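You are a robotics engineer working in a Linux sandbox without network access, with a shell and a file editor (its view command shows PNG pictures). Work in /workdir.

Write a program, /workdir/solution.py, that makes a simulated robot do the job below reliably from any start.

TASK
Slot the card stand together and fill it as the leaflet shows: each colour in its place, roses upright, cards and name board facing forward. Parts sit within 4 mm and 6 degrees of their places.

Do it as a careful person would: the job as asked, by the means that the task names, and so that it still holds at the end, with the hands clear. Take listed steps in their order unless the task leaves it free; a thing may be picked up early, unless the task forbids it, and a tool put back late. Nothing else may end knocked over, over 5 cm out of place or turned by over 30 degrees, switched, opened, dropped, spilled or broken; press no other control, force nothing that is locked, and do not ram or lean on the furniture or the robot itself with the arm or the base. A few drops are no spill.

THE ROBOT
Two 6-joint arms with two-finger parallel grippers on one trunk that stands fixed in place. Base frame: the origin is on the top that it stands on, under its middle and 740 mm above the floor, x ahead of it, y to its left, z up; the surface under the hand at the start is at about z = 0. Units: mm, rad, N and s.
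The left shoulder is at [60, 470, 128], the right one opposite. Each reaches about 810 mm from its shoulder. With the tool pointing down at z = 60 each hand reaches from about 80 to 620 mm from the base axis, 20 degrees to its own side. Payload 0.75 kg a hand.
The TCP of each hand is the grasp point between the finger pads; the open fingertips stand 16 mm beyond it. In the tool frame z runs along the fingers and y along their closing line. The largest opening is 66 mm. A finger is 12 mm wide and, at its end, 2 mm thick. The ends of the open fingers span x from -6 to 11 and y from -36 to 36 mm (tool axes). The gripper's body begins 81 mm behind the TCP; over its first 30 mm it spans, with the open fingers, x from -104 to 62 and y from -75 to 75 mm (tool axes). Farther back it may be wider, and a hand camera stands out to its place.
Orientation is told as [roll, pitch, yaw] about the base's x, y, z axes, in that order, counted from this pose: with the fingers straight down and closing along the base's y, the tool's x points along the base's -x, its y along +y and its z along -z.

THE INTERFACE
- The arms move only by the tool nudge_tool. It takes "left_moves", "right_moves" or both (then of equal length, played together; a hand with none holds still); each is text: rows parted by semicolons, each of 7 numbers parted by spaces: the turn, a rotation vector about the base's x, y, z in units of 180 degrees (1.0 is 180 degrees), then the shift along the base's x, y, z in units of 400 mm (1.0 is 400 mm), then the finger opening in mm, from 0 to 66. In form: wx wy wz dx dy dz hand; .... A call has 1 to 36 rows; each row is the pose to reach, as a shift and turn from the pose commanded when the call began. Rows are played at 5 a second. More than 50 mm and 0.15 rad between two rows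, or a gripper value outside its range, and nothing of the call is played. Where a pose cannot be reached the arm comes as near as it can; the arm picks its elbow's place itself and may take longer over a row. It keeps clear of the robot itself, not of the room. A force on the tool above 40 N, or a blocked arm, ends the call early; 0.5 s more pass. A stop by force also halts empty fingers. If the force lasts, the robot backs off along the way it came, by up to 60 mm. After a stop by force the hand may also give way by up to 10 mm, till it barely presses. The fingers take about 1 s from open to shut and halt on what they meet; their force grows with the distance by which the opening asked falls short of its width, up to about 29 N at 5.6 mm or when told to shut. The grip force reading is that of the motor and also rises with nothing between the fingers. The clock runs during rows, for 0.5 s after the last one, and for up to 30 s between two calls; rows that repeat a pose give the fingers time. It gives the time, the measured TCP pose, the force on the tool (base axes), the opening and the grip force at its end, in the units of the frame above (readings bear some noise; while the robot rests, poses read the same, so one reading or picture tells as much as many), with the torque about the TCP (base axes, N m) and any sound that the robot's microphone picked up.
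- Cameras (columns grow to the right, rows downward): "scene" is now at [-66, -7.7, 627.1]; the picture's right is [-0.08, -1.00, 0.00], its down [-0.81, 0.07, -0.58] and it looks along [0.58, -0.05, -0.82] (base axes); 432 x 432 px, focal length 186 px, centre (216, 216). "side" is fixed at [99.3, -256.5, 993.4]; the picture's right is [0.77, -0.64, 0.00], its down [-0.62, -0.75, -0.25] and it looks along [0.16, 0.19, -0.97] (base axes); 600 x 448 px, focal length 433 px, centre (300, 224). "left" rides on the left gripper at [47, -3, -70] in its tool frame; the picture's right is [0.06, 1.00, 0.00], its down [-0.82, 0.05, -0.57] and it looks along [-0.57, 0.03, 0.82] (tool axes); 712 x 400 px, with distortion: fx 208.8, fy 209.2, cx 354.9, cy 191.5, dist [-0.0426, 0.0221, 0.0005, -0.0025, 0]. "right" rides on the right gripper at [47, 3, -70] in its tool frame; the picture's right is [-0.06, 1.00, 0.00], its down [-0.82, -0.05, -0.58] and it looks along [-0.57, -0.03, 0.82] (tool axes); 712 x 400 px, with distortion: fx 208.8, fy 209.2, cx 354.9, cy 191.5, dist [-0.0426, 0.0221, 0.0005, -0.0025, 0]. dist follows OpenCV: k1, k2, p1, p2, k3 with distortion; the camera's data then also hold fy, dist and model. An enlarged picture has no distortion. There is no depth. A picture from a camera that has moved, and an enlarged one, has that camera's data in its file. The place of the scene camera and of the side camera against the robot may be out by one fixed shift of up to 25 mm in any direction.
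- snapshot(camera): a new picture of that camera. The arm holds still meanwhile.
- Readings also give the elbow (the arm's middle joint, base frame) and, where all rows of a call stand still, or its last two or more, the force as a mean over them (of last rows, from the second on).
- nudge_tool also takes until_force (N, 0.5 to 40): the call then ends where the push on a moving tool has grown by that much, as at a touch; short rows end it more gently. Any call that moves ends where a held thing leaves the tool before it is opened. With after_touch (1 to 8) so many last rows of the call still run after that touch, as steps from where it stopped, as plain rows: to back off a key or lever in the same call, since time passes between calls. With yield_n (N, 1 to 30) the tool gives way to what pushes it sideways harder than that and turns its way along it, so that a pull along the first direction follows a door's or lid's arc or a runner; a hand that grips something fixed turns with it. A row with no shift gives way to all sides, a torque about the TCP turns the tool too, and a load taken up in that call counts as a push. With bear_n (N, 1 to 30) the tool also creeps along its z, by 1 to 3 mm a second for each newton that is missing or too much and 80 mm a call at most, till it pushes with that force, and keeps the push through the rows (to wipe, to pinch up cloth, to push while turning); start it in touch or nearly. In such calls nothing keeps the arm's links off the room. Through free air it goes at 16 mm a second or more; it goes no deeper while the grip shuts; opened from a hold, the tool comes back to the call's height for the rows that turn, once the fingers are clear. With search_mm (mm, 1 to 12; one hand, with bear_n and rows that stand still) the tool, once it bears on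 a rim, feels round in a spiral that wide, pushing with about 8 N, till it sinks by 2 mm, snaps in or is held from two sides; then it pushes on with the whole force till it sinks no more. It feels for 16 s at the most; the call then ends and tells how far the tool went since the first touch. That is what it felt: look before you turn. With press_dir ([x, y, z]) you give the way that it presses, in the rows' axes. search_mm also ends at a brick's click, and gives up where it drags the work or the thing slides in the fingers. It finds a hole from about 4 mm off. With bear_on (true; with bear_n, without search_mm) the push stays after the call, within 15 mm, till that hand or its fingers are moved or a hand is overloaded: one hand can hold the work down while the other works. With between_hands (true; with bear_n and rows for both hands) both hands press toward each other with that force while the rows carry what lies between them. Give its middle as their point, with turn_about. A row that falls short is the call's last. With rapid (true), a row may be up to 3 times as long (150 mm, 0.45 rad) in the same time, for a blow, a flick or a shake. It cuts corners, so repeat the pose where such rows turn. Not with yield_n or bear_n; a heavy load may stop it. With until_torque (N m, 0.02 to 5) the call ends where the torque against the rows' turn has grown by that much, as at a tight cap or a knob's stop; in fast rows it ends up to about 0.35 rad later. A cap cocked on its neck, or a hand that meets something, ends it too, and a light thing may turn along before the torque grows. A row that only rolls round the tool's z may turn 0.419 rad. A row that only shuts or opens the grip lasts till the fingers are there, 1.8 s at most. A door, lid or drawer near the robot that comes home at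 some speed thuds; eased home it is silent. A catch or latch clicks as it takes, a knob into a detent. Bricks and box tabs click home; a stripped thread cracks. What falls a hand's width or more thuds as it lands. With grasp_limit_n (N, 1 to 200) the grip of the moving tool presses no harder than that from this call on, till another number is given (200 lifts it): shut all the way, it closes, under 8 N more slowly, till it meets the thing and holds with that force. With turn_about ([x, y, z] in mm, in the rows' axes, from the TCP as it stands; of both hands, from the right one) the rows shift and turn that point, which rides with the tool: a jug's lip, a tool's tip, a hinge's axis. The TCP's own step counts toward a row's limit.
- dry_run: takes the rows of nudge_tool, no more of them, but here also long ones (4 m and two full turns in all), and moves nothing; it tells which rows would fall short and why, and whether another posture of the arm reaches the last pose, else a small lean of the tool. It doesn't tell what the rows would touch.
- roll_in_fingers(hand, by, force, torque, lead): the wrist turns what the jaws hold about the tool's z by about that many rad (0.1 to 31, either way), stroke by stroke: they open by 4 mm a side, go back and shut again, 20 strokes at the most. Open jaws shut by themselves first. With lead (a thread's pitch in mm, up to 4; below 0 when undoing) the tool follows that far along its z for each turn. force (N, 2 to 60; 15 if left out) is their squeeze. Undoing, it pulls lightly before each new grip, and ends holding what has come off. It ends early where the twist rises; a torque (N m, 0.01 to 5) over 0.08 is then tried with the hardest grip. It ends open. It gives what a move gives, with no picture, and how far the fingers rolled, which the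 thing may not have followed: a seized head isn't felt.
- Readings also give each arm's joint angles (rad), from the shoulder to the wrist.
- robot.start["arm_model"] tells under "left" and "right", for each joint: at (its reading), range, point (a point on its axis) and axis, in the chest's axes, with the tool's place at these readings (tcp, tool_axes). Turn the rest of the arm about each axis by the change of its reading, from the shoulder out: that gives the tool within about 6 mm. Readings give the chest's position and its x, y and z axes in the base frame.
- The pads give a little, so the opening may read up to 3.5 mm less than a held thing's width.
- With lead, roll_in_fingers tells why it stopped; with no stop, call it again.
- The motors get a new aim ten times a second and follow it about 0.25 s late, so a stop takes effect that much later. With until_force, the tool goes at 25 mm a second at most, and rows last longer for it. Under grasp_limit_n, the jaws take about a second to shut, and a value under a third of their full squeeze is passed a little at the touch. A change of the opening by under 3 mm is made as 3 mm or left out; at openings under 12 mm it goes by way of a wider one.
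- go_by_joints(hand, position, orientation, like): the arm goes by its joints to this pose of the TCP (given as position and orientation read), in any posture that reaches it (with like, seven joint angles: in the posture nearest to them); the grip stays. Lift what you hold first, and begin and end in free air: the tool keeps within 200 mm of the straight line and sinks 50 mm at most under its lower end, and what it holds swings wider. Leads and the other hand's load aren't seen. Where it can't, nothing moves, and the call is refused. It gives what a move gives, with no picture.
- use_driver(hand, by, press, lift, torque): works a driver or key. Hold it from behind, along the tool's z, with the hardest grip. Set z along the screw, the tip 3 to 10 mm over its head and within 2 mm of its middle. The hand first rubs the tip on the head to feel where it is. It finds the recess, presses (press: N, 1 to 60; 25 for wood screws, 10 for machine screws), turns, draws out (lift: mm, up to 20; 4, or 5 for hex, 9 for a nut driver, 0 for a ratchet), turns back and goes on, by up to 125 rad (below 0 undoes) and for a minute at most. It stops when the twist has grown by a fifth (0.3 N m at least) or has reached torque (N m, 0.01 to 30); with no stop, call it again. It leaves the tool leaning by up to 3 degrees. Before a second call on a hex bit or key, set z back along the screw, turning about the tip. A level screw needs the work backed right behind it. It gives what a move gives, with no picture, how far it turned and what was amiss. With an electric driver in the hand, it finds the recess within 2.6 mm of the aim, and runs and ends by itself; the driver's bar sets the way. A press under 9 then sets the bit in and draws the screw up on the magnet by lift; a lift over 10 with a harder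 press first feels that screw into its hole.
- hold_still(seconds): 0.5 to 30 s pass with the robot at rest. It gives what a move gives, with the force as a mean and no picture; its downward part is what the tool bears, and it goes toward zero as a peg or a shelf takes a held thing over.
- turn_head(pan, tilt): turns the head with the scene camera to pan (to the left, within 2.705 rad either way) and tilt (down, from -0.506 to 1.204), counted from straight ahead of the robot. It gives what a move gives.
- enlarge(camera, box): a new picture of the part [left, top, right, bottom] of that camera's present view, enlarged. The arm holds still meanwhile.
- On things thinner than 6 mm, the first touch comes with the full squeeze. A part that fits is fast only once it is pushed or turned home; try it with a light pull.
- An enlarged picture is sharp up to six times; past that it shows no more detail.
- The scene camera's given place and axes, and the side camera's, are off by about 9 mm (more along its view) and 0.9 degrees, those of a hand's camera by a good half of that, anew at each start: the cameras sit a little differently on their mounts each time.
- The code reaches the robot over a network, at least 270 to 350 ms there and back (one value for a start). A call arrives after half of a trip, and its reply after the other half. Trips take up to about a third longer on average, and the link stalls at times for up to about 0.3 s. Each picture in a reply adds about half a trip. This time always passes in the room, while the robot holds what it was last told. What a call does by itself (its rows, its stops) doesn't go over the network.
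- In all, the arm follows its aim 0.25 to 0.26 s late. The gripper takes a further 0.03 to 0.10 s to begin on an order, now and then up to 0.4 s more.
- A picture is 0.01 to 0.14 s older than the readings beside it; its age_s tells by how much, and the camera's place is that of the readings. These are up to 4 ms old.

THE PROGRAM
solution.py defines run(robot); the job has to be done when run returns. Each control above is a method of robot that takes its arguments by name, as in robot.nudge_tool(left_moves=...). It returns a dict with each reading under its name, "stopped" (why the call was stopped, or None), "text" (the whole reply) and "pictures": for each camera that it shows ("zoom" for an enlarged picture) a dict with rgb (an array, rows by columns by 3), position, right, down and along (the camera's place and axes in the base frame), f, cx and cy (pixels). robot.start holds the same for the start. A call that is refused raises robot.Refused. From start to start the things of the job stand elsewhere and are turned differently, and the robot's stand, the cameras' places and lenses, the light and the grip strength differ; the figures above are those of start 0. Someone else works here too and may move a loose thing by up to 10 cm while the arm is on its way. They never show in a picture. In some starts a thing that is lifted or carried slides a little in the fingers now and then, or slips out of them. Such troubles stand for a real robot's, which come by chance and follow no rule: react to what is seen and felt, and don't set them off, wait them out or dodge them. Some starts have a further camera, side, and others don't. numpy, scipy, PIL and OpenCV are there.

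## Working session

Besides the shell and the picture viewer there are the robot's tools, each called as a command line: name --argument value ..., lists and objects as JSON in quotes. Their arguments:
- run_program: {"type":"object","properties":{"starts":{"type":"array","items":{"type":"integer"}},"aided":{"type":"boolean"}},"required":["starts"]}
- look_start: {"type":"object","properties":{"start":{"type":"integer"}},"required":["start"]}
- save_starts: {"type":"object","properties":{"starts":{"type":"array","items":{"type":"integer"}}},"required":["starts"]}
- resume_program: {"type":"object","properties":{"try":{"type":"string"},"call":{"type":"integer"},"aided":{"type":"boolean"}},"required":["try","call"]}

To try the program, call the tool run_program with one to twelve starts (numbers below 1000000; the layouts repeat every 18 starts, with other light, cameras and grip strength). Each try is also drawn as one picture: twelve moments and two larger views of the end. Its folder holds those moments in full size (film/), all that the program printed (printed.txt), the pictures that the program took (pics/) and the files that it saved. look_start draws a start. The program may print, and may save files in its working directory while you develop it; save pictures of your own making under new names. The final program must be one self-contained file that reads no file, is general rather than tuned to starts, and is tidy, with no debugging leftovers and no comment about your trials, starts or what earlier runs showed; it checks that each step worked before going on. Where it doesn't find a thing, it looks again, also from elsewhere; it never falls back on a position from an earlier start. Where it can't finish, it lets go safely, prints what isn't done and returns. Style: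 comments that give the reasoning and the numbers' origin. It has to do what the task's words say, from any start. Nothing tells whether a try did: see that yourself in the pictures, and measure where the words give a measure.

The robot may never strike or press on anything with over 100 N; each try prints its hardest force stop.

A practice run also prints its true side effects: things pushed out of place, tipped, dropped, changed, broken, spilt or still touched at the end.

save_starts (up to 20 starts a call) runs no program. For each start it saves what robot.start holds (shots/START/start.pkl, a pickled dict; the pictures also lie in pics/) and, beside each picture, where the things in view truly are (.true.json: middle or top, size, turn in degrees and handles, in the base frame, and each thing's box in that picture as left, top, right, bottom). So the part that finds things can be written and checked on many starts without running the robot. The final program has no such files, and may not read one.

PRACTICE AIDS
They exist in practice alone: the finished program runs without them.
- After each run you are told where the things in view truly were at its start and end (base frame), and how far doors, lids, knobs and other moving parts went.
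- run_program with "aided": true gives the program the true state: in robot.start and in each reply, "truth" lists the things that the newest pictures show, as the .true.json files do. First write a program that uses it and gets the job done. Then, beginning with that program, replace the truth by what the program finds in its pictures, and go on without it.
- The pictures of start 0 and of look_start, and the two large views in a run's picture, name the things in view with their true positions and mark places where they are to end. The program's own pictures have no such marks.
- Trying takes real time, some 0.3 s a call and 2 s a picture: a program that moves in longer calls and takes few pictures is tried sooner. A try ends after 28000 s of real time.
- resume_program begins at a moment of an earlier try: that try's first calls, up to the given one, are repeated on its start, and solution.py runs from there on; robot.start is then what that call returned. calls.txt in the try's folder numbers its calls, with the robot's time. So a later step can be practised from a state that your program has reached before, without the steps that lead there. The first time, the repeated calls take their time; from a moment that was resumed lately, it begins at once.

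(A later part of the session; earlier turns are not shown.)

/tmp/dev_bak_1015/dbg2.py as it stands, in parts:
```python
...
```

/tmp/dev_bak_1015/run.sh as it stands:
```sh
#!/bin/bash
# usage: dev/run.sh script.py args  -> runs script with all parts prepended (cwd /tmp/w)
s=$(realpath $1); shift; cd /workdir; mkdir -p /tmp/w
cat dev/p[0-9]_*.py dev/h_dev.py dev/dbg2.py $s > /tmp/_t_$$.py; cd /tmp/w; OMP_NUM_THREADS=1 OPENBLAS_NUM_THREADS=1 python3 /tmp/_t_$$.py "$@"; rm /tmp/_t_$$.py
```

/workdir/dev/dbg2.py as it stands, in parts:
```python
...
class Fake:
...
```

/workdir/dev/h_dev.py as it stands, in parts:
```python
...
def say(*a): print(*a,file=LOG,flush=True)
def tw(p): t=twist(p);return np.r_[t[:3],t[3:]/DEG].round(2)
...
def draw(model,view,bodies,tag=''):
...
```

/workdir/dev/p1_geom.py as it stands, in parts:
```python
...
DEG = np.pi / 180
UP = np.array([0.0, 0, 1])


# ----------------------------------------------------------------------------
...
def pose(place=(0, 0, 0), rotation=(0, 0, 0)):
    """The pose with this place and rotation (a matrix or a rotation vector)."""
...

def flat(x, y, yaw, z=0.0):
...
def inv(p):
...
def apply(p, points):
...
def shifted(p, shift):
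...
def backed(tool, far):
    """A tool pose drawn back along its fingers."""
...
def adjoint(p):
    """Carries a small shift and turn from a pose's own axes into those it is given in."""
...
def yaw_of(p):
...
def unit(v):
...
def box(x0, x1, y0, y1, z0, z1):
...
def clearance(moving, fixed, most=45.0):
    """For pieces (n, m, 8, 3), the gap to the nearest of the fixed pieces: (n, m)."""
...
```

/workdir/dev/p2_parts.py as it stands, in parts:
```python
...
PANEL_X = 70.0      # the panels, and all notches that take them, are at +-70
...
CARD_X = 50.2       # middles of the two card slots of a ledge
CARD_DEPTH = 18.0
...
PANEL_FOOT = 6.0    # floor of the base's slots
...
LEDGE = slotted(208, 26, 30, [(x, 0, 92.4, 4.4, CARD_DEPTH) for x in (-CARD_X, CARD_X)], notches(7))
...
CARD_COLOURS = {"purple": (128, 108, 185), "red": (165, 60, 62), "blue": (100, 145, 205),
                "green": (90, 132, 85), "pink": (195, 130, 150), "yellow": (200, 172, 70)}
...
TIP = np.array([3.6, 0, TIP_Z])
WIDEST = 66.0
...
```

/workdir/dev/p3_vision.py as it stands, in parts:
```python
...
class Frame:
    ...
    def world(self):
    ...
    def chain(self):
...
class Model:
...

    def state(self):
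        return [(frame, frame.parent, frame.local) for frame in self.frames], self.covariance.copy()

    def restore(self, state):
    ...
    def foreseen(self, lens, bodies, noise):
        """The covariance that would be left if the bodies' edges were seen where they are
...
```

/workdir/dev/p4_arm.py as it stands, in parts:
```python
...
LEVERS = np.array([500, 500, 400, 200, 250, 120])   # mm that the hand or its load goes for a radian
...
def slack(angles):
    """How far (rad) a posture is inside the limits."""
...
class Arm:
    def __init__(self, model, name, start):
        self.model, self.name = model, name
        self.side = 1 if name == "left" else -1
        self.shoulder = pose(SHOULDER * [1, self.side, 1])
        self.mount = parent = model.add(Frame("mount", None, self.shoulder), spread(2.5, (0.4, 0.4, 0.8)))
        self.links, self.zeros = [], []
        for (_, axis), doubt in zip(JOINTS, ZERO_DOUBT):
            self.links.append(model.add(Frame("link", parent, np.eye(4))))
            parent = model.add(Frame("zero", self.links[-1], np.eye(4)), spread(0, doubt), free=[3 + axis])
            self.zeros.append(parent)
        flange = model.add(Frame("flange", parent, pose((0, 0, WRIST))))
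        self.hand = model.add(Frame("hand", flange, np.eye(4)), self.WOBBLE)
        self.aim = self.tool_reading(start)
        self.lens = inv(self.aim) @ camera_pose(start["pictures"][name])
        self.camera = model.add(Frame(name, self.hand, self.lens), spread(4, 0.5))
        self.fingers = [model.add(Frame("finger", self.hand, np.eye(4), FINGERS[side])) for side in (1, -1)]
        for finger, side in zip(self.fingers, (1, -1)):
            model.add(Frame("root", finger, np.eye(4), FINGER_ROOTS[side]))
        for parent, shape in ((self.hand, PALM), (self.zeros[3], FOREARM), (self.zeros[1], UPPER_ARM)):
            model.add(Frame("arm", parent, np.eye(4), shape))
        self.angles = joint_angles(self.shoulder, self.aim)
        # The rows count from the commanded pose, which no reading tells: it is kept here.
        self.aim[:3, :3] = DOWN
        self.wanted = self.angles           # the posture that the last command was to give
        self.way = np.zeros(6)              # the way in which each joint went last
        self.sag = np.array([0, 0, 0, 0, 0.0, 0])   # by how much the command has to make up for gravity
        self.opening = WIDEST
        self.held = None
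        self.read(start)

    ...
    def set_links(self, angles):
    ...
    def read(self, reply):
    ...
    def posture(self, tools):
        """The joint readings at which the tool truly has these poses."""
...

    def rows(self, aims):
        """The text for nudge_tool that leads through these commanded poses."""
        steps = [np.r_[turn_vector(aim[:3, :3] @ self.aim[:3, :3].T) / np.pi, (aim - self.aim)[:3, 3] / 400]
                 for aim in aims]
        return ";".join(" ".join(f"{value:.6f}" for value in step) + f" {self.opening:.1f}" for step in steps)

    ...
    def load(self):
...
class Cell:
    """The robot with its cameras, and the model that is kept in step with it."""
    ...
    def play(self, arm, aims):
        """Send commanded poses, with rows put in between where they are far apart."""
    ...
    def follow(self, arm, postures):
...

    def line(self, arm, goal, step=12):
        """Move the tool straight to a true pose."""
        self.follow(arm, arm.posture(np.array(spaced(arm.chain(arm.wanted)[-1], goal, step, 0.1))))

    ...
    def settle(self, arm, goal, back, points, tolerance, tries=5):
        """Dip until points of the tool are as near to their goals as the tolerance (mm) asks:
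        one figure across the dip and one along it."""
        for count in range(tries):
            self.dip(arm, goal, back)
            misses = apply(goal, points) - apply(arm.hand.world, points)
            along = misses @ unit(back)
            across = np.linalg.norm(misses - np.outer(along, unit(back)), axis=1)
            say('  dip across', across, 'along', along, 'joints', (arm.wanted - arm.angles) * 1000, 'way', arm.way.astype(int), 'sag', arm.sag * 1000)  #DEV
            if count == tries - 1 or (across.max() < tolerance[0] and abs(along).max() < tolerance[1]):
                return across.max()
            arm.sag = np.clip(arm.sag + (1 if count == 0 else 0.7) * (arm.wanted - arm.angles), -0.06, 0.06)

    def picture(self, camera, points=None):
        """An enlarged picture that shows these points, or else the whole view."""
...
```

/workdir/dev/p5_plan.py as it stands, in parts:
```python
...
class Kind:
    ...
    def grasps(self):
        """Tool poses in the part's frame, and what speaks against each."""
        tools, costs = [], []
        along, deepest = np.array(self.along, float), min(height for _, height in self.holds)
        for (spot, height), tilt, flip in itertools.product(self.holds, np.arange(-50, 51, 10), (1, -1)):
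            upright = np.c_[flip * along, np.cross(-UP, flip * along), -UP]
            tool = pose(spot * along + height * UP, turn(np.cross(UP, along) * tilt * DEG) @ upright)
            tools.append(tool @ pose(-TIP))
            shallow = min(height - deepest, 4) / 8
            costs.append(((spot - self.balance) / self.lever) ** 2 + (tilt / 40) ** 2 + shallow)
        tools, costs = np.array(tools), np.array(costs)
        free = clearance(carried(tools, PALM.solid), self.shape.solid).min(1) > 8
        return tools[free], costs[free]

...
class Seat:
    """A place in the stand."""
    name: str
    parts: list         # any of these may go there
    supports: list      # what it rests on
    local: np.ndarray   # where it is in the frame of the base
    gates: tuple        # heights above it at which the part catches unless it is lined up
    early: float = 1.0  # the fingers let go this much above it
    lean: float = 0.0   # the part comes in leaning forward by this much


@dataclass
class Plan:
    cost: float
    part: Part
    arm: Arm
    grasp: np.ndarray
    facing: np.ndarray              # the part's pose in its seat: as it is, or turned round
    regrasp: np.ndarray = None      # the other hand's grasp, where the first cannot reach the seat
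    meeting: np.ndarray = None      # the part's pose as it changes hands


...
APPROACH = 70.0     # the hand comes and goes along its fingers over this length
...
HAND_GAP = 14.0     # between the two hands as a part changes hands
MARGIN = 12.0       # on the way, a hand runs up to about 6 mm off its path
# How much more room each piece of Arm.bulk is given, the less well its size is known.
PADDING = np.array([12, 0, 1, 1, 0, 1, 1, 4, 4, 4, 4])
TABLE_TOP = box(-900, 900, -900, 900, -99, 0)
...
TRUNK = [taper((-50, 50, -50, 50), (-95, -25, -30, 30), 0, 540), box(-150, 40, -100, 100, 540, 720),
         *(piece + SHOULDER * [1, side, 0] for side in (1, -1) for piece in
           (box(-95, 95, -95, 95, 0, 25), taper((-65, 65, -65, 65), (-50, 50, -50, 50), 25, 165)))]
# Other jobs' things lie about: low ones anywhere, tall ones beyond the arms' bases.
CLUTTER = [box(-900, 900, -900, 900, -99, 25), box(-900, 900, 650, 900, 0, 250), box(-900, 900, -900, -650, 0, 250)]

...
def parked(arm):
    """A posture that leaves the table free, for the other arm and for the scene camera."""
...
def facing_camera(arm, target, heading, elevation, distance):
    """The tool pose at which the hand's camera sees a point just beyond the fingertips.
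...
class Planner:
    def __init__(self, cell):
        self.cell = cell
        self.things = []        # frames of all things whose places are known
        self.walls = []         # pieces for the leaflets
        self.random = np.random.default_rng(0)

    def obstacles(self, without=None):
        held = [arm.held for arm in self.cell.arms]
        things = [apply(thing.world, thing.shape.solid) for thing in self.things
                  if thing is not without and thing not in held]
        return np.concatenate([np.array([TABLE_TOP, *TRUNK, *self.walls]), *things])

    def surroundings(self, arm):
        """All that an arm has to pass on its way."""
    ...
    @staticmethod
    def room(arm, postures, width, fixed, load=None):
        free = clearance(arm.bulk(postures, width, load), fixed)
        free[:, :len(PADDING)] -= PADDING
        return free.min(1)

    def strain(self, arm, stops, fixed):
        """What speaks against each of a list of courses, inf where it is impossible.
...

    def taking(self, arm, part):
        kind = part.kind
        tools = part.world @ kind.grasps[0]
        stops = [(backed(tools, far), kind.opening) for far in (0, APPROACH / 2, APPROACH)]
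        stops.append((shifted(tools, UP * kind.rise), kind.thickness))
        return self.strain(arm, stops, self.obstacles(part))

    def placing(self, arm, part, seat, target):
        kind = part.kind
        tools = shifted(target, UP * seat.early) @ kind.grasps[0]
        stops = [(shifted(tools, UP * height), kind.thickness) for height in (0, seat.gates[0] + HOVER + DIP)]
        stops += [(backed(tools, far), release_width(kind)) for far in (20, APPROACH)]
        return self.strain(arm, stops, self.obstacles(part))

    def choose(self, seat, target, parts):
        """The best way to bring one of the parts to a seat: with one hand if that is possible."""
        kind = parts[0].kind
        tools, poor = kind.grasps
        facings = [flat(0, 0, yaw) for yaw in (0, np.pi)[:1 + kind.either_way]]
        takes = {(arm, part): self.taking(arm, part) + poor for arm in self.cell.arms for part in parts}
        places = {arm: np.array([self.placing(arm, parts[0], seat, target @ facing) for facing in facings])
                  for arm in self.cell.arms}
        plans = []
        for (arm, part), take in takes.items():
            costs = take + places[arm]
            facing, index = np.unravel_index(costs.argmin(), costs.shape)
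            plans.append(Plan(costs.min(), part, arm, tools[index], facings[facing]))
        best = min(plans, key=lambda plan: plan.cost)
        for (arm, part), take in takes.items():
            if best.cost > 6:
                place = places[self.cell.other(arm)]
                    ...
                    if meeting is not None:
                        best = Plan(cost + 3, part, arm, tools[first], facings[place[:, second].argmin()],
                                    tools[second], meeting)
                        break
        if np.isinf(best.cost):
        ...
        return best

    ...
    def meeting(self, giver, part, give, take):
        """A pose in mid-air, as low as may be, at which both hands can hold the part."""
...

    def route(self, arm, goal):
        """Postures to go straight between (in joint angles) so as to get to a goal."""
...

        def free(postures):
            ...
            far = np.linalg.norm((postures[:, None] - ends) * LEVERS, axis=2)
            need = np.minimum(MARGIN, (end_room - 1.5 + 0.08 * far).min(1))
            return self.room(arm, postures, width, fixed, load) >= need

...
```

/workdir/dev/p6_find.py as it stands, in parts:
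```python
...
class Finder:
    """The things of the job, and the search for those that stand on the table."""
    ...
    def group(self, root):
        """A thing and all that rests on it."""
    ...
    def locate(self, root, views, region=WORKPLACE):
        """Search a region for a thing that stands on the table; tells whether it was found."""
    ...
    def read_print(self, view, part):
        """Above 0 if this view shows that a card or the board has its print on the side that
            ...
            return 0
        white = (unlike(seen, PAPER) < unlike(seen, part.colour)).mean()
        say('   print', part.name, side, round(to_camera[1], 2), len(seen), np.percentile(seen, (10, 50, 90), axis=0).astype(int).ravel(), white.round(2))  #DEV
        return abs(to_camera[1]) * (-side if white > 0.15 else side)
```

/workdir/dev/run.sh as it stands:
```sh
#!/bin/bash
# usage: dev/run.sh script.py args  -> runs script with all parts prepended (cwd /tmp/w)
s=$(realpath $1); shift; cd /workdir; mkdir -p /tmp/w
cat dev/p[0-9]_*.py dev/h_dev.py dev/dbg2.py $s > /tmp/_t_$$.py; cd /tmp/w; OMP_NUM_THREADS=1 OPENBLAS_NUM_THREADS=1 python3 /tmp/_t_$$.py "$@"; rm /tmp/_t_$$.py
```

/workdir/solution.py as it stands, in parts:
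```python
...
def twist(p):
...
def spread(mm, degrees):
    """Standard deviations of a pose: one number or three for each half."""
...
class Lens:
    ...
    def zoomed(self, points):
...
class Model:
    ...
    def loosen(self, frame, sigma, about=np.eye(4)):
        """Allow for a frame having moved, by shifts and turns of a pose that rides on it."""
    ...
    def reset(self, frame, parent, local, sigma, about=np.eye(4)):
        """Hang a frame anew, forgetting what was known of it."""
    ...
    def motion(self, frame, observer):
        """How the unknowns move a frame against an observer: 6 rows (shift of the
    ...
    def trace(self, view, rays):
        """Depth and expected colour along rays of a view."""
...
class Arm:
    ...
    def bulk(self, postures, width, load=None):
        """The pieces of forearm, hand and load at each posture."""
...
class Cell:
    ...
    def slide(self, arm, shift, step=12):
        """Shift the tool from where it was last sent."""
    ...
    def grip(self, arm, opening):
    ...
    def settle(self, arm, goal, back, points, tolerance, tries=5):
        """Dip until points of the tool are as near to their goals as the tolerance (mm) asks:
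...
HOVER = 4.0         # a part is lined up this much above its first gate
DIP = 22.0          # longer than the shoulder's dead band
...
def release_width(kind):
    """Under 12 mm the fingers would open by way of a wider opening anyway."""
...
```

```bash
cd /workdir; python3 - <<'E'
s=open('dev/p6_find.py').read()
s=s.replace("white > 0.15","white > 0.25")
s=s.replace(", np.percentile(seen, (10, 50, 90), axis=0).astype(int).ravel(), white",", white")
open('dev/p6_find.py','w').write(s)

s=open('dev/p3_vision.py').read()
s=s.replace('''    def state(self):
''','''    def turn_round(self, frame):
        """Count the other side of a thing that looks the same from both as its front."""
        frame.local = frame.local @ HALF_TURN
        signs = np.diag(adjoint(HALF_TURN))
        self.covariance[frame.slot] *= signs[:, None]
        self.covariance[:, frame.slot] *= signs

    def state(self):
''')
open('dev/p3_vision.py','w').write(s)

s=open('dev/p1_geom.py').read()
s=s.replace('''UP = np.array([0.0, 0, 1])
''','''UP = np.array([0.0, 0, 1])
HALF_TURN = np.diag([-1.0, -1, 1, 1])
''')
open('dev/p1_geom.py','w').write(s)

s=open('dev/p4_arm.py').read()
s=s.replace('''    def line(self, arm, goal, step=12):''','''    def travel(self, arm, path):
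        """Go from posture to posture, easing in and out so that the soft joints keep to the way."""
        postures = []
        for first, last in zip(path, path[1:]):
            count = int(np.linalg.norm((last - first) * LEVERS) / 30) + 3
            postures += [first + (last - first) * (1 - np.cos(np.pi * (k + 1) / count)) / 2 for k in range(count)]
        self.follow(arm, postures)
        arm.learn_sag(0.8)

    def line(self, arm, goal, step=12):''')
s=s.replace('''    def rows(self, aims):''','''    def learn_sag(self, share):
        """After a move through free air, what the joints fall short by is put down to gravity."""
        self.sag = np.clip(self.sag + share * (self.wanted - self.angles), -0.06, 0.06)

    def rows(self, aims):''')
s=s.replace('''            arm.sag = np.clip(arm.sag + (1 if count == 0 else 0.7) * (arm.wanted - arm.angles), -0.06, 0.06)
''','''            arm.learn_sag(1 if count == 0 else 0.7)
''')
s=s.replace("self.sag = np.array([0, 0, 0, 0, 0.0, 0])   # by how much the command has to make up for gravity","self.sag = np.zeros(6)              # by how much the command has to make up for gravity")
open('dev/p4_arm.py','w').write(s)

s=open('dev/p5_plan.py').read()
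s=s.replace("np.arange(-50, 51, 10)","np.arange(-70, 71, 10)")
s=s.replace("need = np.minimum(MARGIN, (end_room - 1.5 + 0.08 * far).min(1))","need = np.clip((end_room - 3 + 0.03 * far).min(1), 0.5, MARGIN)")
s=s.replace('''    early: float = 1.0  # the fingers let go this much above it
    lean: float = 0.0   # the part comes in leaning forward by this much
''','''    early: float = 1.0  # the fingers let go this much above it
    lean: float = 0.0   # the part comes in leaning forward by this much
    part: Part = None   # what has been put there
''')
s=s.replace('''    facing: np.ndarray              # the part's pose in its seat: as it is, or turned round
''','''    turned: bool                    # whether the part goes into its seat back to front
''')
s=s.replace("facings = [flat(0, 0, yaw) for yaw in (0, np.pi)[:1 + kind.either_way]]","facings = (np.eye(4), HALF_TURN)[:1 + kind.either_way]")
s=s.replace("tools[index], facings[facing]))","tools[index], facing == 1))")
s=s.replace("facings[place[:, second].argmin()],\n                                    tools[second], meeting)","place[:, second].argmin() == 1,\n                                    tools[second], meeting)")
s=s.replace('''        self.walls = []         # pieces for the leaflets
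''','')
s=s.replace("np.array([TABLE_TOP, *TRUNK, *self.walls])","np.array([TABLE_TOP, *TRUNK])")
s=s.replace('''CLUTTER = [box(-900, 900, -900, 900, -99, 25), box(-900, 900, 650, 900, 0, 250), box(-900, 900, -900, -650, 0, 250)]''','''CLUTTER = [box(-900, 900, -900, 900, -99, 25), box(-900, 900, 650, 900, 0, 250), box(-900, 900, -900, -650, 0, 250),
           box(440, 900, 470, 900, 0, 270)]''')
s=s.replace('''    def route(self, arm, goal):''','''    def viewpoints(self, arm, centre, distances, room, keep_out=()):
        """The postures, with so much room round them, from which the hand's camera sees a point."""
        tools = np.array([facing_camera(arm, centre, heading * DEG, elevation * DEG, distance) for distance in distances
                          for elevation in (15, 35, 55, 70) for heading in range(0, 360, 20)])
        postures = arm.posture(tools)
        postures = postures[slack(postures) > 0.1]
        fixed = np.concatenate([self.surroundings(arm), np.reshape(keep_out, (-1, 8, 3))])
        return postures[self.room(arm, postures, WIDEST, fixed) > room]

    def route(self, arm, goal):''')
open('dev/p5_plan.py','w').write(s)
E
cat > dev/p7_job.py <<'E'


# ----------------------------------------------------------------------------
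# The job
# ----------------------------------------------------------------------------

# The leaflet's steps 6 to 8, as seen from the front: the back row first, left before right.
CARD_ORDER = ("purple", "red", "blue", "green", "pink", "yellow")
# Where the panels' seats put the bottoms of the crosspieces: (y, z) in the frame of the base.
RAIL_AT, BOARD_AT = (54.4, 94), (-59, 20)
LEDGES_AT = {"front": (-36.2, 23), "middle": (-3.6, 53), "back": (29.0, 83)}
LEAN_PIVOT = pose((0, -13, 7))      # a leaning ledge rests on the front ends of its notches


def seats_of(kit):
    """The leaflet's steps."""
    panels = [Seat(f"{name} panel", kit.panels, [], pose((x, 0, PANEL_FOOT)), (13,), early=1.5)
              for name, x in (("left", -PANEL_X), ("right", PANEL_X))]
    # The rail passes the posts' tops, then its notches go over the seats.
    rail = Seat("back rail", [kit.rail], panels, pose((0, *RAIL_AT)), (30, 14))
    # A ledge passes the post behind it, then the one in front; then its notches go over the seats.
    ledges = [Seat(f"{name} ledge", kit.ledges, panels, pose((0, *at)), (45, 15, 7))
              for name, at in LEDGES_AT.items()]
    # Upright, the finger behind the back ledge would not fit in front of the rail.
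    ledges[2].lean, ledges[2].early, ledges[2].gates = 8 * DEG, 2, (41, 15, 7)
    # The finger behind the board meets the front ledge if it goes all the way down.
    board = Seat("name board", [kit.board], panels, pose((0, *BOARD_AT)), (18, 6), early=2.5)
    places = [(ledge, x) for ledge in ledges[::-1] for x in (-CARD_X, CARD_X)]
    cards = [Seat(f"{colour} card", [card for card in kit.cards if card.name == colour], [ledge],
                  ledge.local @ pose((x, 0, LEDGE.high[2] - CARD_DEPTH)), (CARD_DEPTH,), early=4)
             for colour, (ledge, x) in zip(CARD_ORDER, places)]
    return [*panels, rail, *ledges, board, *cards]


class Failed(Exception):
    """A step did not work out."""


class Job:
    def __init__(self, robot):
        self.cell = Cell(robot)
        self.model, self.arms = self.cell.model, self.cell.arms
        self.kit = Finder(self.cell)
        self.base = self.kit.base
        self.planner = Planner(self.cell)
        self.prints = dict.fromkeys([*self.kit.cards, self.kit.board], 0.0)
        self.seats = []

    # ---- getting about and looking ----

    def go(self, arm, goal):
        """Travel to a posture; the other arm makes way if it has to."""
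        try:
            path = self.planner.route(arm, goal)
        except Blocked:
            other = self.cell.other(arm)
            self.cell.travel(other, self.planner.route(other, parked(other)))
            path = self.planner.route(arm, goal)
        self.cell.travel(arm, path)

    def park(self):
        for arm in self.arms:
            self.go(arm, parked(arm))

    def fit(self, views, bodies, tag=''):
        quality = self.model.fit(views, bodies)
        for view in views:  #DEV
            n = draw(self.model, view, bodies, tag + '_' + view.camera.name)  #DEV
        say(' fit', n, tag, ' '.join('%s %.2f/%d' % (b.name[:6], *q) for b, q in quality.items() if q[1] > 0))  #DEV
        return quality

    # ---- the survey ----

    def survey(self):
        """Find everything with the scene camera, then learn each arm's errors with its own camera."""
        self.park()
        # Six overlapping tiles enlarge the workplace about 2.5 times.
        tiles = [box(*xs, *ys, 0, 40) for xs in ((-80, 320), (260, 680)) for ys in ((-620, -150), (-230, 230), (150, 560))]
        views = [self.cell.picture(self.cell.scene, tile) for tile in tiles]
        missing = self.kit.roots
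        for _ in range(2):
            missing = [root for root in missing if not self.kit.locate(root, views)]
        if missing:
            raise Failed("not found: " + ", ".join(root.name for root in missing))
        self.planner.things = [body for root in self.kit.roots for body in self.kit.group(root)]
        self.read_prints(views)
        for arm in self.arms:
            self.calibrate(arm)

    def read_prints(self, views):
        for part in self.prints:
            self.prints[part] += sum(self.kit.read_print(view, part) for view in views)

    def calibrate(self, arm):
        near = self.kit.cards if arm is self.cell.left else [*self.kit.ledges, self.kit.board]
        bodies = [body for body in self.planner.things if body is not self.kit.leaflet]
        for things, elevation in ((near, 15), (near, 55), ([self.base], 35)):
            points = np.concatenate([thing.corners for thing in things])
            centre = points.mean(0)
            # Until its errors are known, the hand may be 30 mm from where it is read.
            postures = self.planner.viewpoints(arm, centre, (300, 380), 50)
            heading = unit((centre - arm.shoulder[:3, 3]) * [1, 1, 0])
            wish = np.sin(elevation * DEG) * heading - np.cos(elevation * DEG) * UP
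            tools = arm.chain(postures)[-1]
            self.go(arm, postures[(tools[:, :3, 2] @ wish - 0.3 * abs(postures[:, 5])).argmax()])
            self.fit([self.cell.picture(arm.camera)], arm.fingers, 'fingers')
            views = [self.cell.picture(arm.camera), self.cell.picture(arm.camera, points)]
            self.fit(views, bodies + arm.fingers, 'cal')
            self.read_prints(views)
        say(arm.name, arm.zero_errors / DEG, tw(inv(arm.shoulder) @ arm.mount.local), tw(inv(arm.lens) @ arm.camera.local))  #DEV
        self.go(arm, parked(arm))

    # ---- planning ----

    def place_of(self, seat):
        """Where a seat truly is: its supports have some play."""
        nominal = self.base.world @ seat.local
        if not seat.supports:
            return nominal
        feet = seat.parts[0].kind.feet
        moves = np.array([apply(inv(nominal) @ support.part.world @ inv(support.local) @ seat.local, foot) - foot
                          for support, foot in zip(itertools.cycle(seat.supports), feet)])
        return nominal @ flat(*moves[:, :2].mean(0), (moves[1, 1] - moves[0, 1]) / np.ptp(feet[:, 0]))

    def target(self, seat, height=0.0):
        """The pose in which a part comes in, so high above its seat."""
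        lean = LEAN_PIVOT @ pose(rotation=(seat.lean, 0, 0)) @ inv(LEAN_PIVOT)
        return shifted(self.place_of(seat) @ lean, UP * height)

    def choose(self, seat):
        used = [other.part for other in self.seats]
        return self.planner.choose(seat, self.target(seat), [part for part in seat.parts if part not in used])

    def rehearse(self):
        """What speaks against building the stand on the base as it now counts."""
        state, total = self.model.state(), 0.0
        for seat in self.seats:
            try:
                plan = self.choose(seat)
                total, seat.part = total + plan.cost, plan.part
                say('  plan', seat.name, describe(plan))  #DEV
            except Blocked:
                say('  plan', seat.name, 'BLOCKED')  #DEV
                used = [other.part for other in self.seats]
                total, seat.part = total + 100, next(part for part in seat.parts if part not in used)
            seat.part.parent, seat.part.local = self.base, seat.local
        for seat in self.seats:
            seat.part = None
        self.model.restore(state)
        return total

    def choose_front(self):
        """The base is the same from both sides. The front that faces the robot is the easier to see."""
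        costs = []
        for _ in range(2):
            costs.append(self.rehearse() - 4 * self.base.world[:3, 1] @ unit(self.base.world[:3, 3]))
            self.model.turn_round(self.base)
        say('fronts', costs)  #DEV
        if costs[1] < costs[0]:
            self.model.turn_round(self.base)
E
cat >> dev/h_dev.py <<'E'
def describe(p):
    def d(g):
        al=np.array(p.part.kind.along);tip=apply(g,TIP);return '%d/%d/%d'%(round(tip@al),round(tip[2]),round(np.degrees(np.arcsin(-g[:3,2]@al))))
    return '%s %.1f %s'%(p.arm.name[0],p.cost,d(p.grasp))+('' if p.regrasp is None else '>'+d(p.regrasp)+'@'+str(p.meeting[:3,3].astype(int)))
E
cat >> dev/dbg2.py <<'E'
def found_job(k):
    j=Job(Fake(k));W,names=pickle.load(open('/workdir/data/found%d.pkl'%k,'rb'))
    for x,w in zip(j.kit.roots,W): x.local=w
    for x,n in zip(j.kit.cards,names): x.name=n;x.colour=np.array(CARD_COLOURS[n],float);j.model.turn_round(x)
    for a in j.arms: a.wanted=a.angles=parked(a);a.set_links(a.angles)
    j.planner.things=[b for r in j.kit.roots for b in j.kit.group(r)];j.seats=seats_of(j.kit);return j
E
cat > dev/t13.py <<'E'
import io
for k in map(int,sys.argv[1:]):
    LOG=io.StringIO();j=found_job(k);t0=time.process_time();y0=yaw_of(j.base.world);j.choose_front();L=LOG.getvalue().split('\n');i=int(np.cos(yaw_of(j.base.world)-y0)<0)
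    print(k,'%.0fs'%(time.process_time()-t0),'front',(-j.base.world[:2,1]).round(1),np.round(eval(L[26][7:].replace('np.float64','')),1),' | '.join(l[7:] for l in L[13*i:13*i+13] if 'BLOCK' in l or float(l.split()[4])>2.5))
E
(dev/run.sh dev/t13.py 0 1 2 3 4 5 6 7 8 & dev/run.sh dev/t13.py 9 10 11 12 13 14 15 16 17; wait) 2>&1| sort -n | cut -c1-300
```

```text
0 5s front [-0.5 -0.8] [107.5 104.2] right panel BLOCKED
1 5s front [-0.  1.] [131.3  11.8] red card r 2.9 17/81/50
2 6s front [-0.1  1. ] [121.   9.] 
3 6s front [0. 1.] [12.6 11.4] red card l 5.5 17/77/20>-34/81/-30@[420   0  65]
4 4s front [-1.  -0.3] [13.9  2.5] 
5 6s front [-1.  0.] [23.  15.8] right panel l 5.7 -5/40/-30>20/62/30@[ 140 -110   51] | green card l 2.9 -34/77/-30 | yellow card l 4.3 -17/77/-20>34/77/30@[280 110  65]
6 6s front [-0.2 -1. ] [11.   6.4] 
7 5s front [-0.3 -1. ] [24.9 10.4] back ledge r 8.3 -20/21/-40>45/21/0@[210   0  95]
8 7s front [-0.1  1. ] [15.1 12.7] purple card r 2.8 17/81/50 | red card l 5.6 17/77/20>-34/81/-30@[350 110  65]
9 5s front [0.1 1. ] [ 7.8 14.9] 
10 5s front [0.2 1. ] [  9.5 116.4] 
11 6s front [ 0.4 -0.9] [7.9 8.2] 
12 5s front [0.3 1. ] [5.9 6.2] 
13 5s front [ 0.1 -1. ] [4.9 6.1] 
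14 5s front [ 0.1 -1. ] [ 14.8 112.5] back rail r 4.5 20/26/20>-20/26/-30@[ 280 -110   90] | back ledge r 8.3 -20/21/-40>45/21/0@[420 110  95]
15 6s front [0.2 1. ] [13.1 16. ] red card l 5.2 17/77/20>-34/81/-30@[420   0  65]
16 6s front [ 0.1 -1. ] [ 10.5 109.5] 
17 5s front [-0.2 -1. ] [6.6 6.5] 
```

```bash
cd /workdir; python3 - <<'E'
s=open('dev/p5_plan.py').read()
a=s.index('    def taking(self');b=s.index('    def placing(self')
s=s[:a]+'''    def taking(self, arm, part, slant):
        kind = part.kind
        tools = part.world @ pose(rotation=slant * np.array(kind.along)) @ kind.grasps[0]
        stops = [(backed(tools, far), kind.opening) for far in (0, APPROACH / 2, APPROACH)]
        stops.append((shifted(tools, UP * kind.rise), kind.thickness))
        return self.strain(arm, stops, self.obstacles(part)) + 4 * (slant != 0)

'''+s[b:]
s=s.replace('''        takes = {(arm, part): self.taking(arm, part) + poor for arm in self.cell.arms for part in parts}
''','''        takes = {(arm, part, slant): self.taking(arm, part, slant) + poor
                 for arm in self.cell.arms for part in parts for slant in (0, SLANT, -SLANT)}
''')
s=s.replace("for (arm, part), take in takes.items():","for (arm, part, slant), take in takes.items():")
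s=s.replace("Plan(costs.min(), part, arm, tools[index], facing == 1)","Plan(costs.min(), part, arm, tools[index], slant, facing == 1)")
s=s.replace("Plan(cost + 3, part, arm, tools[first], place","Plan(cost + 3, part, arm, tools[first], slant, place")
s=s.replace('''    grasp: np.ndarray
''','''    grasp: np.ndarray
    slant: float                    # the grasp tips the part over sideways by this much
''')
s=s.replace('''MARGIN = 12.0''','''SLANT = 6 * DEG     # the blocks' slots let a part tip by 8 degrees; this gains 30 mm of reach
MARGIN = 12.0''')
open('dev/p5_plan.py','w').write(s)
s=open('dev/h_dev.py').read()
s=s.replace("p.cost,d(p.grasp))+","p.cost,d(p.grasp))+('s' if p.slant else '')+")
open('dev/h_dev.py','w').write(s)
E
(dev/run.sh dev/t13.py 0 1 2 3 4 5 6 7 8 & dev/run.sh dev/t13.py 9 10 11 12 13 14 15 16 17; wait) 2>&1| sort -n | cut -c1-300
```

```text
0 9s front [0.5 0.8] [12.5 14.5] right panel l 5.0 20/62/-20s
1 10s front [-0.  1.] [131.3  11.8] red card r 2.9 17/81/50
2 12s front [-0.1  1. ] [121.   9.] 
3 10s front [0. 1.] [12.6 11.4] red card l 5.5 17/77/20>-34/81/-30@[420   0  65]
4 9s front [-1.  -0.3] [13.9  2.5] 
5 10s front [-1.  0.] [23.  15.8] right panel l 5.7 -5/40/-30>20/62/30@[ 140 -110   51] | green card l 2.9 -34/77/-30 | yellow card l 4.3 -17/77/-20>34/77/30@[280 110  65]
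6 10s front [-0.2 -1. ] [11.   6.4] 
7 10s front [-0.3 -1. ] [24.9 10.4] back ledge r 8.3 -20/21/-40>45/21/0@[210   0  95]
8 12s front [-0.1  1. ] [15.1 12.7] purple card r 2.8 17/81/50 | red card l 5.6 17/77/20>-34/81/-30@[350 110  65]
9 8s front [0.1 1. ] [ 7.8 14. ] 
10 10s front [0.2 1. ] [  9.5 116.4] 
11 10s front [ 0.4 -0.9] [7.9 8.2] 
12 10s front [0.3 1. ] [5.9 6.2] 
13 10s front [ 0.1 -1. ] [4.9 6.1] 
14 10s front [ 0.1 -1. ] [ 14.3 112.5] back rail r 4.5 20/26/20>-20/26/-30@[ 280 -110   90] | back ledge l 7.8 45/21/0s
15 11s front [0.2 1. ] [13.1 16. ] red card l 5.2 17/77/20>-34/81/-30@[420   0  65]
16 10s front [ 0.1 -1. ] [10.5 16.7] 
17 10s front [-0.2 -1. ] [6.6 6.5] 
```

```bash
cd /workdir; cat >> dev/p7_job.py <<'E'

    # ---- taking ----

    def loosen_grip(self, arm, sigma):
        """Allow for the held part having moved between the pads; sigma is in tool axes."""
        self.model.loosen(arm.held, sigma, inv(arm.held.local) @ pose(TIP))

    def near(self, part):
        """The bodies that show where a part is: itself, what it rests on, and their neighbours."""
        bodies = [body for body in self.planner.things if body is not self.kit.leaflet]
        return [body for body in bodies if np.linalg.norm((body.world - part.world)[:3, 3]) < 160]

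    def grasp(self, arm, part, grasp, slant=0.0):
        """Close a hand on a part, wherever that is: at rest or in the other hand."""
        cell, kind = self.cell, part.kind

        def goal():
            return part.world @ pose(rotation=slant * np.array(kind.along)) @ grasp

        arm.opening = kind.opening
        self.go(arm, arm.posture(backed(goal(), APPROACH)))
        quality = self.fit([cell.picture(arm.camera), cell.picture(arm.camera, part.corners)], self.near(part), 'pre')
        if quality[part][0] < 0.6:
            raise Failed(f"the {part.name} is not where it was")
        cell.line(arm, backed(goal(), DIP))
        arm.learn_sag(0.7)
        tips = TIP + np.outer((-20, 20), (1, 0, 0))
        for _ in range(3):
            cell.settle(arm, goal(), -DIP * goal()[:3, 2], tips, (0.8, 1.2))
            self.fit([cell.picture(arm.camera, part.corners)], self.near(part), 'at')
            say(' grasp miss', tw(pose(-TIP) @ inv(goal()) @ arm.hand.world @ pose(TIP)))  #DEV
            if np.linalg.norm(apply(goal(), tips) - apply(arm.hand.world, tips), axis=1).max() < 2:
                break
        cell.grip(arm, 0)
        say(' width', arm.width)  #DEV
        if abs(arm.width - kind.thickness + 0.5) > 2:
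            raise Failed(f"the fingers did not close on the {part.name}")
        # The pads centre and square the part; where it lies along them stays as it was seen.
        off = twist(pose(-TIP) @ inv(arm.hand.world) @ goal() @ pose(TIP)) * [1, 0, 1, 0, 1, 0]
        local = pose(TIP) @ pose(off[:3], off[3:]) @ pose(-TIP) @ inv(grasp)
        self.model.reset(part, arm.hand, local, spread(0, 0))
        arm.held = part
        self.loosen_grip(arm, spread((1, 0.4, 1), (1, 1.5, 0.7)))

    def let_go(self, arm, kind):
        arm.held = None
        self.cell.grip(arm, release_width(kind))
        self.cell.line(arm, backed(arm.chain(arm.wanted)[-1], APPROACH), 8)

    def fetch(self, plan):
        """Take the part, pass it on if the plan says so, and give the arm that then holds it."""
        arm, part = plan.arm, plan.part
        self.grasp(arm, part, plan.grasp, plan.slant)
        self.cell.slide(arm, UP * part.kind.rise, 8)
        self.fit([self.cell.picture(arm.camera, part.corners)], [part], 'held')
        say(' in hand', tw(pose(-TIP) @ part.local @ plan.grasp @ pose(TIP)), arm.width)  #DEV
        if plan.regrasp is not None:
            giver, arm = arm, self.cell.other(arm)
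            self.go(giver, giver.posture(plan.meeting @ plan.grasp))
            self.loosen_grip(giver, spread((2, 0.1, 2), (0.2, 2, 0.2)))
            self.grasp(arm, part, plan.regrasp)
            self.let_go(giver, part.kind)
        if plan.turned:
            self.model.turn_round(part)
        return arm

    # ---- placing ----

    def misses(self, seat, part):
        """How far the part's feet are from where they belong: two rows of x, y, z in the seat's axes."""
        feet = part.kind.feet
        return apply(inv(self.place_of(seat)), apply(part.world, feet) - apply(self.target(seat), feet)
                     + self.place_of(seat)[:3, 3])

    def watch(self, arm, seat, points):
        """Bring the other hand's camera to where it best tells whether the part is lined up."""
        model, observer, part = self.model, self.cell.other(arm), arm.held
        stand, state = self.kit.group(self.base), model.state()
        tools = np.array([self.target(seat, height) @ inv(part.local) for height in (0, seat.gates[0] + HOVER + DIP)])
        course = arm.posture(np.r_[tools, backed(tools[:1], APPROACH)])
        postures = self.planner.viewpoints(observer, points.mean(0), (190, 260), 22,
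                                           arm.bulk(course, part.kind.opening, arm.load))
        arm.set_links(arm.posture(self.target(seat, seat.gates[0] + HOVER) @ inv(part.local)))
        self.loosen_grip(arm, spread(2, 2))
        for camera in (arm.camera, self.cell.scene):
            model.covariance = model.foreseen(self.cell.lenses[camera].zoomed(points), [part, *stand], 3)
        rows = model.motion(seat.supports[0].part if seat.supports else self.base, part)
        feet = np.concatenate([np.c_[np.eye(3), np.cross(foot, np.eye(3))] for foot in part.kind.feet]) @ rows
        costs = []
        for angles in postures[self.planner.random.permutation(len(postures))[:40]]:
            observer.set_links(angles)
            left = model.foreseen(self.cell.lenses[observer.camera].zoomed(points), [part, *stand], 1.5)
            costs.append((np.sqrt(np.trace(feet @ left @ feet.T)), len(costs), angles))
        model.restore(state)
        say(' watch', len(postures), np.round([cost[0] for cost in sorted(costs)[::6]], 2))  #DEV
        for _, _, angles in sorted(costs)[:5]:
            try:
                observer.opening = WIDEST
                self.cell.travel(observer, self.planner.route(observer, angles))
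                return [observer.camera]
            except Blocked:
                continue
        return []

    def place(self, arm, seat):
        cell, part, kind = self.cell, arm.held, arm.held.kind
        stand, hover = self.kit.group(self.base), seat.gates[0] + HOVER
        points = np.concatenate([apply(self.target(seat, height), kind.shape.corners) for height in (0, hover)])
        points[:, 2] = np.minimum(points[:, 2], self.target(seat, hover + 35)[2, 3])

        def tool(height):
            return self.target(seat, height) @ inv(part.local)

        def look(tag):
            quality = self.fit([cell.picture(camera, points) for camera in cameras], [part, *stand], tag)
            say('  misses', self.misses(seat, part).ravel(), 'tilt', tw(inv(self.target(seat)) @ part.world)[3:], 'in hand', tw(pose(-TIP) @ part.local @ inv(first) @ pose(TIP)),  #DEV
                'base', tw(self.base.world)[[0, 1, 5]], 'F', arm.force, arm.width)  #DEV
            return quality

        first = part.local  #DEV
        self.go(arm, arm.posture(tool(hover + DIP)))
        cameras = [*self.watch(arm, seat, points), arm.camera, cell.scene]
        self.loosen_grip(arm, spread((2, 0.1, 2), (0.2, 2, 0.2)))
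        self.model.loosen(self.base, spread((1, 1, 0), (0, 0, 0.5)))
        look('above')
        feet = apply(part.local, kind.feet)
        cell.settle(arm, tool(hover + 8), UP * DIP, feet, (1.5, 2))
        for attempt in range(8):
            for _ in range(3):
                cell.settle(arm, tool(hover), UP * DIP, feet, (0.25, 1.2))
                look('hover')
                if abs(self.misses(seat, part)[:, :2]).max() < 0.35:
                    break
            height = hover
            for gate in seat.gates:
                below = max(gate - 3.5, seat.early)
                cell.slide(arm, UP * (below - self.misses(seat, part)[:, 2].mean()), 5)
                self.loosen_grip(arm, spread((0.5, 0.1, 1), (0.3, 1, 0.2)))
                self.model.loosen(self.base, spread((0.5, 0.5, 0), (0, 0, 0.3)))
                for support in seat.supports:
                    self.model.loosen(support.part, spread((0.2, 0.2, 0), 0.2))
                look('gate%d' % gate)
                if self.misses(seat, part)[:, 2].max() > gate - 1:
                    say(' CAUGHT', seat.name, gate)  #DEV
                    cell.slide(arm, UP * (hover + 5 - below), 5)
                    break
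            else:
                break
        else:
            raise Failed(f"the {seat.name} would not go in")
        cell.slide(arm, UP * (seat.early - self.misses(seat, part)[:, 2].mean()), 5)
        self.let_go(arm, kind)
        self.model.reset(part, self.base, inv(self.base.world) @ self.place_of(seat), spread((1, 1, 2), 1.5))
        self.model.loosen(self.base, spread((1, 1, 0), (0, 0, 0.5)))
        quality = self.fit([cell.picture(camera, points) for camera in cameras], [part, *stand], 'done')
        say('PLACED', seat.name, 'attempts', attempt + 1, tw(inv(seat.local) @ part.local), quality[part])  #DEV
        print('PLACED', seat.name, attempt + 1, tw(inv(seat.local) @ part.local).round(1), flush=True)  #DEV
        seat.part = part

    def fill(self, seat):
        plan = self.choose(seat)
        say('=====', seat.name, describe(plan), time.process_time())  #DEV
        self.place(self.fetch(plan), seat)

    def work(self):
        self.survey()
        say(self.prints.values())  #DEV
        for part, sure in self.prints.items():
            if sure < 0:
                self.model.turn_round(part)
        self.seats = seats_of(self.kit)
        self.choose_front()
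        for seat in self.seats:
            self.fill(seat)
        self.park()


def run(robot):
    Job(robot).work()
E
cat > dev/mk.sh <<'E'
#!/bin/bash
cd /workdir; cat dev/p[0-9]_*.py dev/h_dev.py "$@" > solution.py; python3 -m py_compile solution.py
mkdir -p bak; cp solution.py bak/solution_$(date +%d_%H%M).py
E
dev/mk.sh
```

```text
(no output)
```

run_program --starts '[4,12]'

```text
start 4: the program crashed; ended at 17 s after 10 calls; force stops 0; side effects: none; picture: runs/014_start4/film.png
truly, at the start (base frame, mm): card stand base middle [255.0, 3.0, 10.0], turned 105.0 degrees; stepped side panel middle [465.0, 245.0, 64.0], turned 142.0 degrees; stepped side panel middle [499.0, 218.0, 64.0], turned 142.0 degrees; card ledge middle [106.0, -225.0, 15.0], turned 88.0 degrees; card ledge middle [269.0, -274.0, 15.0], turned -76.0 degrees; card ledge middle [365.0, -307.0, 15.0], turned -89.0 degrees; name board middle [419.0, -267.0, 21.0], turned -86.0 degrees; back rail middle [461.0, -265.0, 25.0], turned -86.0 degrees; greeting card middle [280.0, 237.0, 50.0], turned -104.0 degrees; greeting card middle [365.0, 327.0, 50.0], turned -104.0 degrees; greeting card middle [217.0, 253.0, 50.0], turned -104.0 degrees; greeting card middle [333.0, 223.0, 50.0], turned -104.0 degrees; greeting card middle [244.0, 358.0, 50.0], turned -104.0 degrees; greeting card middle [307.0, 342.0, 50.0], turned -104.0 degrees; wide slotted block middle [291.0, 290.0, 10.0], turned -104.0 degrees; low slotted block middle [440.0, -266.0, 7.0], turned -86.0 degrees
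truly, at the end (base frame, mm): card stand base middle [255.0, 3.0, 10.0], turned 105.0 degrees; stepped side panel middle [465.0, 245.0, 64.0], turned 142.0 degrees; stepped side panel middle [499.0, 218.0, 64.0], turned 142.0 degrees; card ledge middle [106.0, -225.0, 15.0], turned 88.0 degrees; card ledge middle [269.0, -274.0, 15.0], turned -76.0 degrees; card ledge middle [365.0, -307.0, 15.0], turned -89.0 degrees; name board middle [419.0, -267.0, 21.0], turned -86.0 degrees; back rail middle [461.0, -265.0, 25.0], turned -86.0 degrees; greeting card middle [280.0, 237.0, 50.0], turned -104.0 degrees; greeting card middle [365.0, 327.0, 50.0], turned -104.0 degrees; greeting card middle [217.0, 253.0, 50.0], turned -104.0 degrees; greeting card middle [333.0, 223.0, 50.0], turned -104.0 degrees; greeting card middle [244.0, 358.0, 50.0], turned -104.0 degrees; greeting card middle [307.0, 342.0, 50.0], turned -104.0 degrees; long locking wedge middle [294.0, 535.0, 11.0], turned -90.0 degrees; short locking wedge middle [294.0, 450.0, 11.0], turned -90.0 degrees
Traceback (most recent call last):
  File "solution.py", line 1828, in run
    Job(robot).work()
    ~~~~~~~~~~~~~~~^^
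  File "solution.py", line 1815, in work
    self.survey()
    ~~~~~~~~~~~^^
  File "solution.py", line 1577, in survey
    self.calibrate(arm)
    ~~~~~~~~~~~~~~^^^^^
  File "solution.py", line 1594, in calibrate
    self.go(arm, postures[(tools[:, :3, 2] @ wish - 0.3 * abs(postures[:, 5])).argmax()])
                          ~~~~~~~~~~~~~~~~~~~~~~~~~~~~~~~~~~~~~~~~~~~~~~~~~~~~~~~~~~~^^
ValueError: attempt to get argmax of an empty sequence

start 12: the program crashed; ended at 16 s after 10 calls; force stops 0; side effects: none; picture: runs/014_start12/film.png
truly, at the start (base frame, mm): card stand base middle [207.0, -2.0, 10.0], turned 165.0 degrees; stepped side panel middle [496.0, 230.0, 64.0], turned 151.0 degrees; stepped side panel middle [535.0, 209.0, 64.0], turned 151.0 degrees; card ledge middle [62.0, -224.0, 15.0], turned 122.0 degrees; card ledge middle [232.0, -265.0, 15.0], turned -88.0 degrees; card ledge middle [421.0, -3.0, 15.0], turned -111.0 degrees; name board middle [372.0, -300.0, 21.0], turned -76.0 degrees; back rail middle [413.0, -290.0, 25.0], turned -76.0 degrees; greeting card middle [220.0, 203.0, 50.0], turned -104.0 degrees; greeting card middle [304.0, 294.0, 50.0], turned -104.0 degrees; greeting card middle [157.0, 218.0, 50.0], turned -104.0 degrees; greeting card middle [274.0, 190.0, 50.0], turned -104.0 degrees; greeting card middle [182.0, 323.0, 50.0], turned -104.0 degrees; greeting card middle [245.0, 308.0, 50.0], turned -104.0 degrees; card stand leaflet middle [598.0, -122.0, 133.0], turned -89.0 degrees; low slotted block middle [393.0, -295.0, 7.0], turned -76.0 degrees
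truly, at the end (base frame, mm): card stand base middle [207.0, -2.0, 10.0], turned 165.0 degrees; stepped side panel middle [496.0, 230.0, 64.0], turned 151.0 degrees; stepped side panel middle [535.0, 209.0, 64.0], turned 151.0 degrees; card ledge middle [62.0, -224.0, 15.0], turned 122.0 degrees; card ledge middle [232.0, -265.0, 15.0], turned -88.0 degrees; card ledge middle [421.0, -3.0, 15.0], turned -111.0 degrees; name board middle [372.0, -300.0, 21.0], turned -76.0 degrees; back rail middle [413.0, -290.0, 25.0], turned -76.0 degrees; greeting card middle [220.0, 203.0, 50.0], turned -104.0 degrees; greeting card middle [304.0, 294.0, 50.0], turned -104.0 degrees; greeting card middle [157.0, 218.0, 50.0], turned -104.0 degrees; greeting card middle [274.0, 190.0, 50.0], turned -104.0 degrees; greeting card middle [182.0, 323.0, 50.0], turned -104.0 degrees; greeting card middle [245.0, 308.0, 50.0], turned -104.0 degrees; long spacing bar middle [309.0, 495.0, 8.0], turned -88.0 degrees; long locking wedge middle [244.0, 535.0, 11.0], turned -90.0 degrees
Traceback (most recent call last):
  File "solution.py", line 1828, in run
    Job(robot).work()
    ~~~~~~~~~~~~~~~^^
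  File "solution.py", line 1815, in work
    self.survey()
    ~~~~~~~~~~~^^
  File "solution.py", line 1577, in survey
    self.calibrate(arm)
    ~~~~~~~~~~~~~~^^^^^
  File "solution.py", line 1594, in calibrate
    self.go(arm, postures[(tools[:, :3, 2] @ wish - 0.3 * abs(postures[:, 5])).argmax()])
                          ~~~~~~~~~~~~~~~~~~~~~~~~~~~~~~~~~~~~~~~~~~~~~~~~~~~~~~~~~~~^^
ValueError: attempt to get argmax of an empty sequence
```

```bash
cd /workdir; python3 - <<'E'
s=open('dev/p5_plan.py').read()
s=s.replace('''    def room(arm, postures, width, fixed, load=None):
        free = clearance(arm.bulk(postures, width, load), fixed)
''','''    def room(arm, postures, width, fixed, load=None, most=25.0):
        free = clearance(arm.bulk(postures, width, load), fixed, most + PADDING.max())
''')
s=s.replace("self.room(arm, postures, WIDEST, fixed) > room]","self.room(arm, postures, WIDEST, fixed, most=room + 1.0) > room]")
open('dev/p5_plan.py','w').write(s)
E
cat > /tmp/v4.py <<'E'
j=found_job(4)
for arm in j.arms:
    near = j.kit.cards if arm is j.cell.left else [*j.kit.ledges, j.kit.board]
    for th in (near,[j.base]):
        c=np.concatenate([t.corners for t in th]).mean(0);print(len(j.planner.viewpoints(arm,c,(300,380),45)))
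E
dev/run.sh /tmp/v4.py; sed -i 's/centre, (300, 380), 50)/centre, (300, 380), 45)/' dev/p7_job.py; dev/mk.sh
```

```text
61
39
71
42
```

run_program --starts '[4]'

```text
start 4: the program crashed; ended at 1012 s after 533 calls; force stops 0; side effects: fair ledge1 is still touched; picture: runs/015_start4/film.png
truly, at the start (base frame, mm): card stand base middle [255.0, 3.0, 10.0], turned 105.0 degrees; stepped side panel middle [465.0, 245.0, 64.0], turned 142.0 degrees; stepped side panel middle [499.0, 218.0, 64.0], turned 142.0 degrees; card ledge middle [106.0, -225.0, 15.0], turned 88.0 degrees; card ledge middle [269.0, -274.0, 15.0], turned -76.0 degrees; card ledge middle [365.0, -307.0, 15.0], turned -89.0 degrees; name board middle [419.0, -267.0, 21.0], turned -86.0 degrees; back rail middle [461.0, -265.0, 25.0], turned -86.0 degrees; greeting card middle [280.0, 237.0, 50.0], turned -104.0 degrees; greeting card middle [365.0, 327.0, 50.0], turned -104.0 degrees; greeting card middle [217.0, 253.0, 50.0], turned -104.0 degrees; greeting card middle [333.0, 223.0, 50.0], turned -104.0 degrees; greeting card middle [244.0, 358.0, 50.0], turned -104.0 degrees; greeting card middle [307.0, 342.0, 50.0], turned -104.0 degrees; wide slotted block middle [291.0, 290.0, 10.0], turned -104.0 degrees; low slotted block middle [440.0, -266.0, 7.0], turned -86.0 degrees
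truly, at the end (base frame, mm): card stand base middle [255.0, 3.0, 10.0], turned 105.0 degrees; stepped side panel middle [273.0, -63.0, 65.0], turned -75.0 degrees; stepped side panel middle [236.0, 72.0, 65.0], turned -75.0 degrees; card ledge middle [106.0, -225.0, 15.0], turned 88.0 degrees; card ledge middle [252.0, 4.0, 121.0], turned 105.0 degrees; card ledge middle [220.0, -6.0, 38.0], turned 105.0 degrees; name board middle [418.0, -268.0, 21.0], turned -86.0 degrees; back rail middle [308.0, 19.0, 114.0], turned -75.0 degrees; greeting card middle [280.0, 237.0, 50.0], turned -104.0 degrees; greeting card middle [365.0, 327.0, 50.0], turned -104.0 degrees; greeting card middle [217.0, 253.0, 50.0], turned -104.0 degrees; greeting card middle [333.0, 223.0, 50.0], turned -104.0 degrees; greeting card middle [244.0, 358.0, 50.0], turned -104.0 degrees; greeting card middle [307.0, 342.0, 50.0], turned -104.0 degrees; wide slotted block middle [291.0, 290.0, 10.0], turned -104.0 degrees; short slotted block middle [479.0, 233.0, 8.0], turned -128.0 degrees
PLACED left panel 1 [-0.4  0.  -0.2 -0.6  0.   0.2]
PLACED right panel 1 [ 0.3 -0.2  0.4 -0.3 -0.2 -0.1]
PLACED back rail 1 [-0.1  0.4  0.3  0.1 -0.2 -0.1]
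PLACED front ledge 1 [ 0.1  0.   0.   0.3 -0.  -0. ]
Traceback (most recent call last):
  File "solution.py", line 1828, in run
    Job(robot).work()
    ~~~~~~~~~~~~~~~^^
  File "solution.py", line 1823, in work
    self.fill(seat)
    ~~~~~~~~~^^^^^^
  File "solution.py", line 1812, in fill
    self.place(self.fetch(plan), seat)
    ~~~~~~~~~~^^^^^^^^^^^^^^^^^^^^^^^^
  File "solution.py", line 1799, in place
    raise Failed(f"the {seat.name} would not go in")
<run_path>.Failed: the middle ledge would not go in
```

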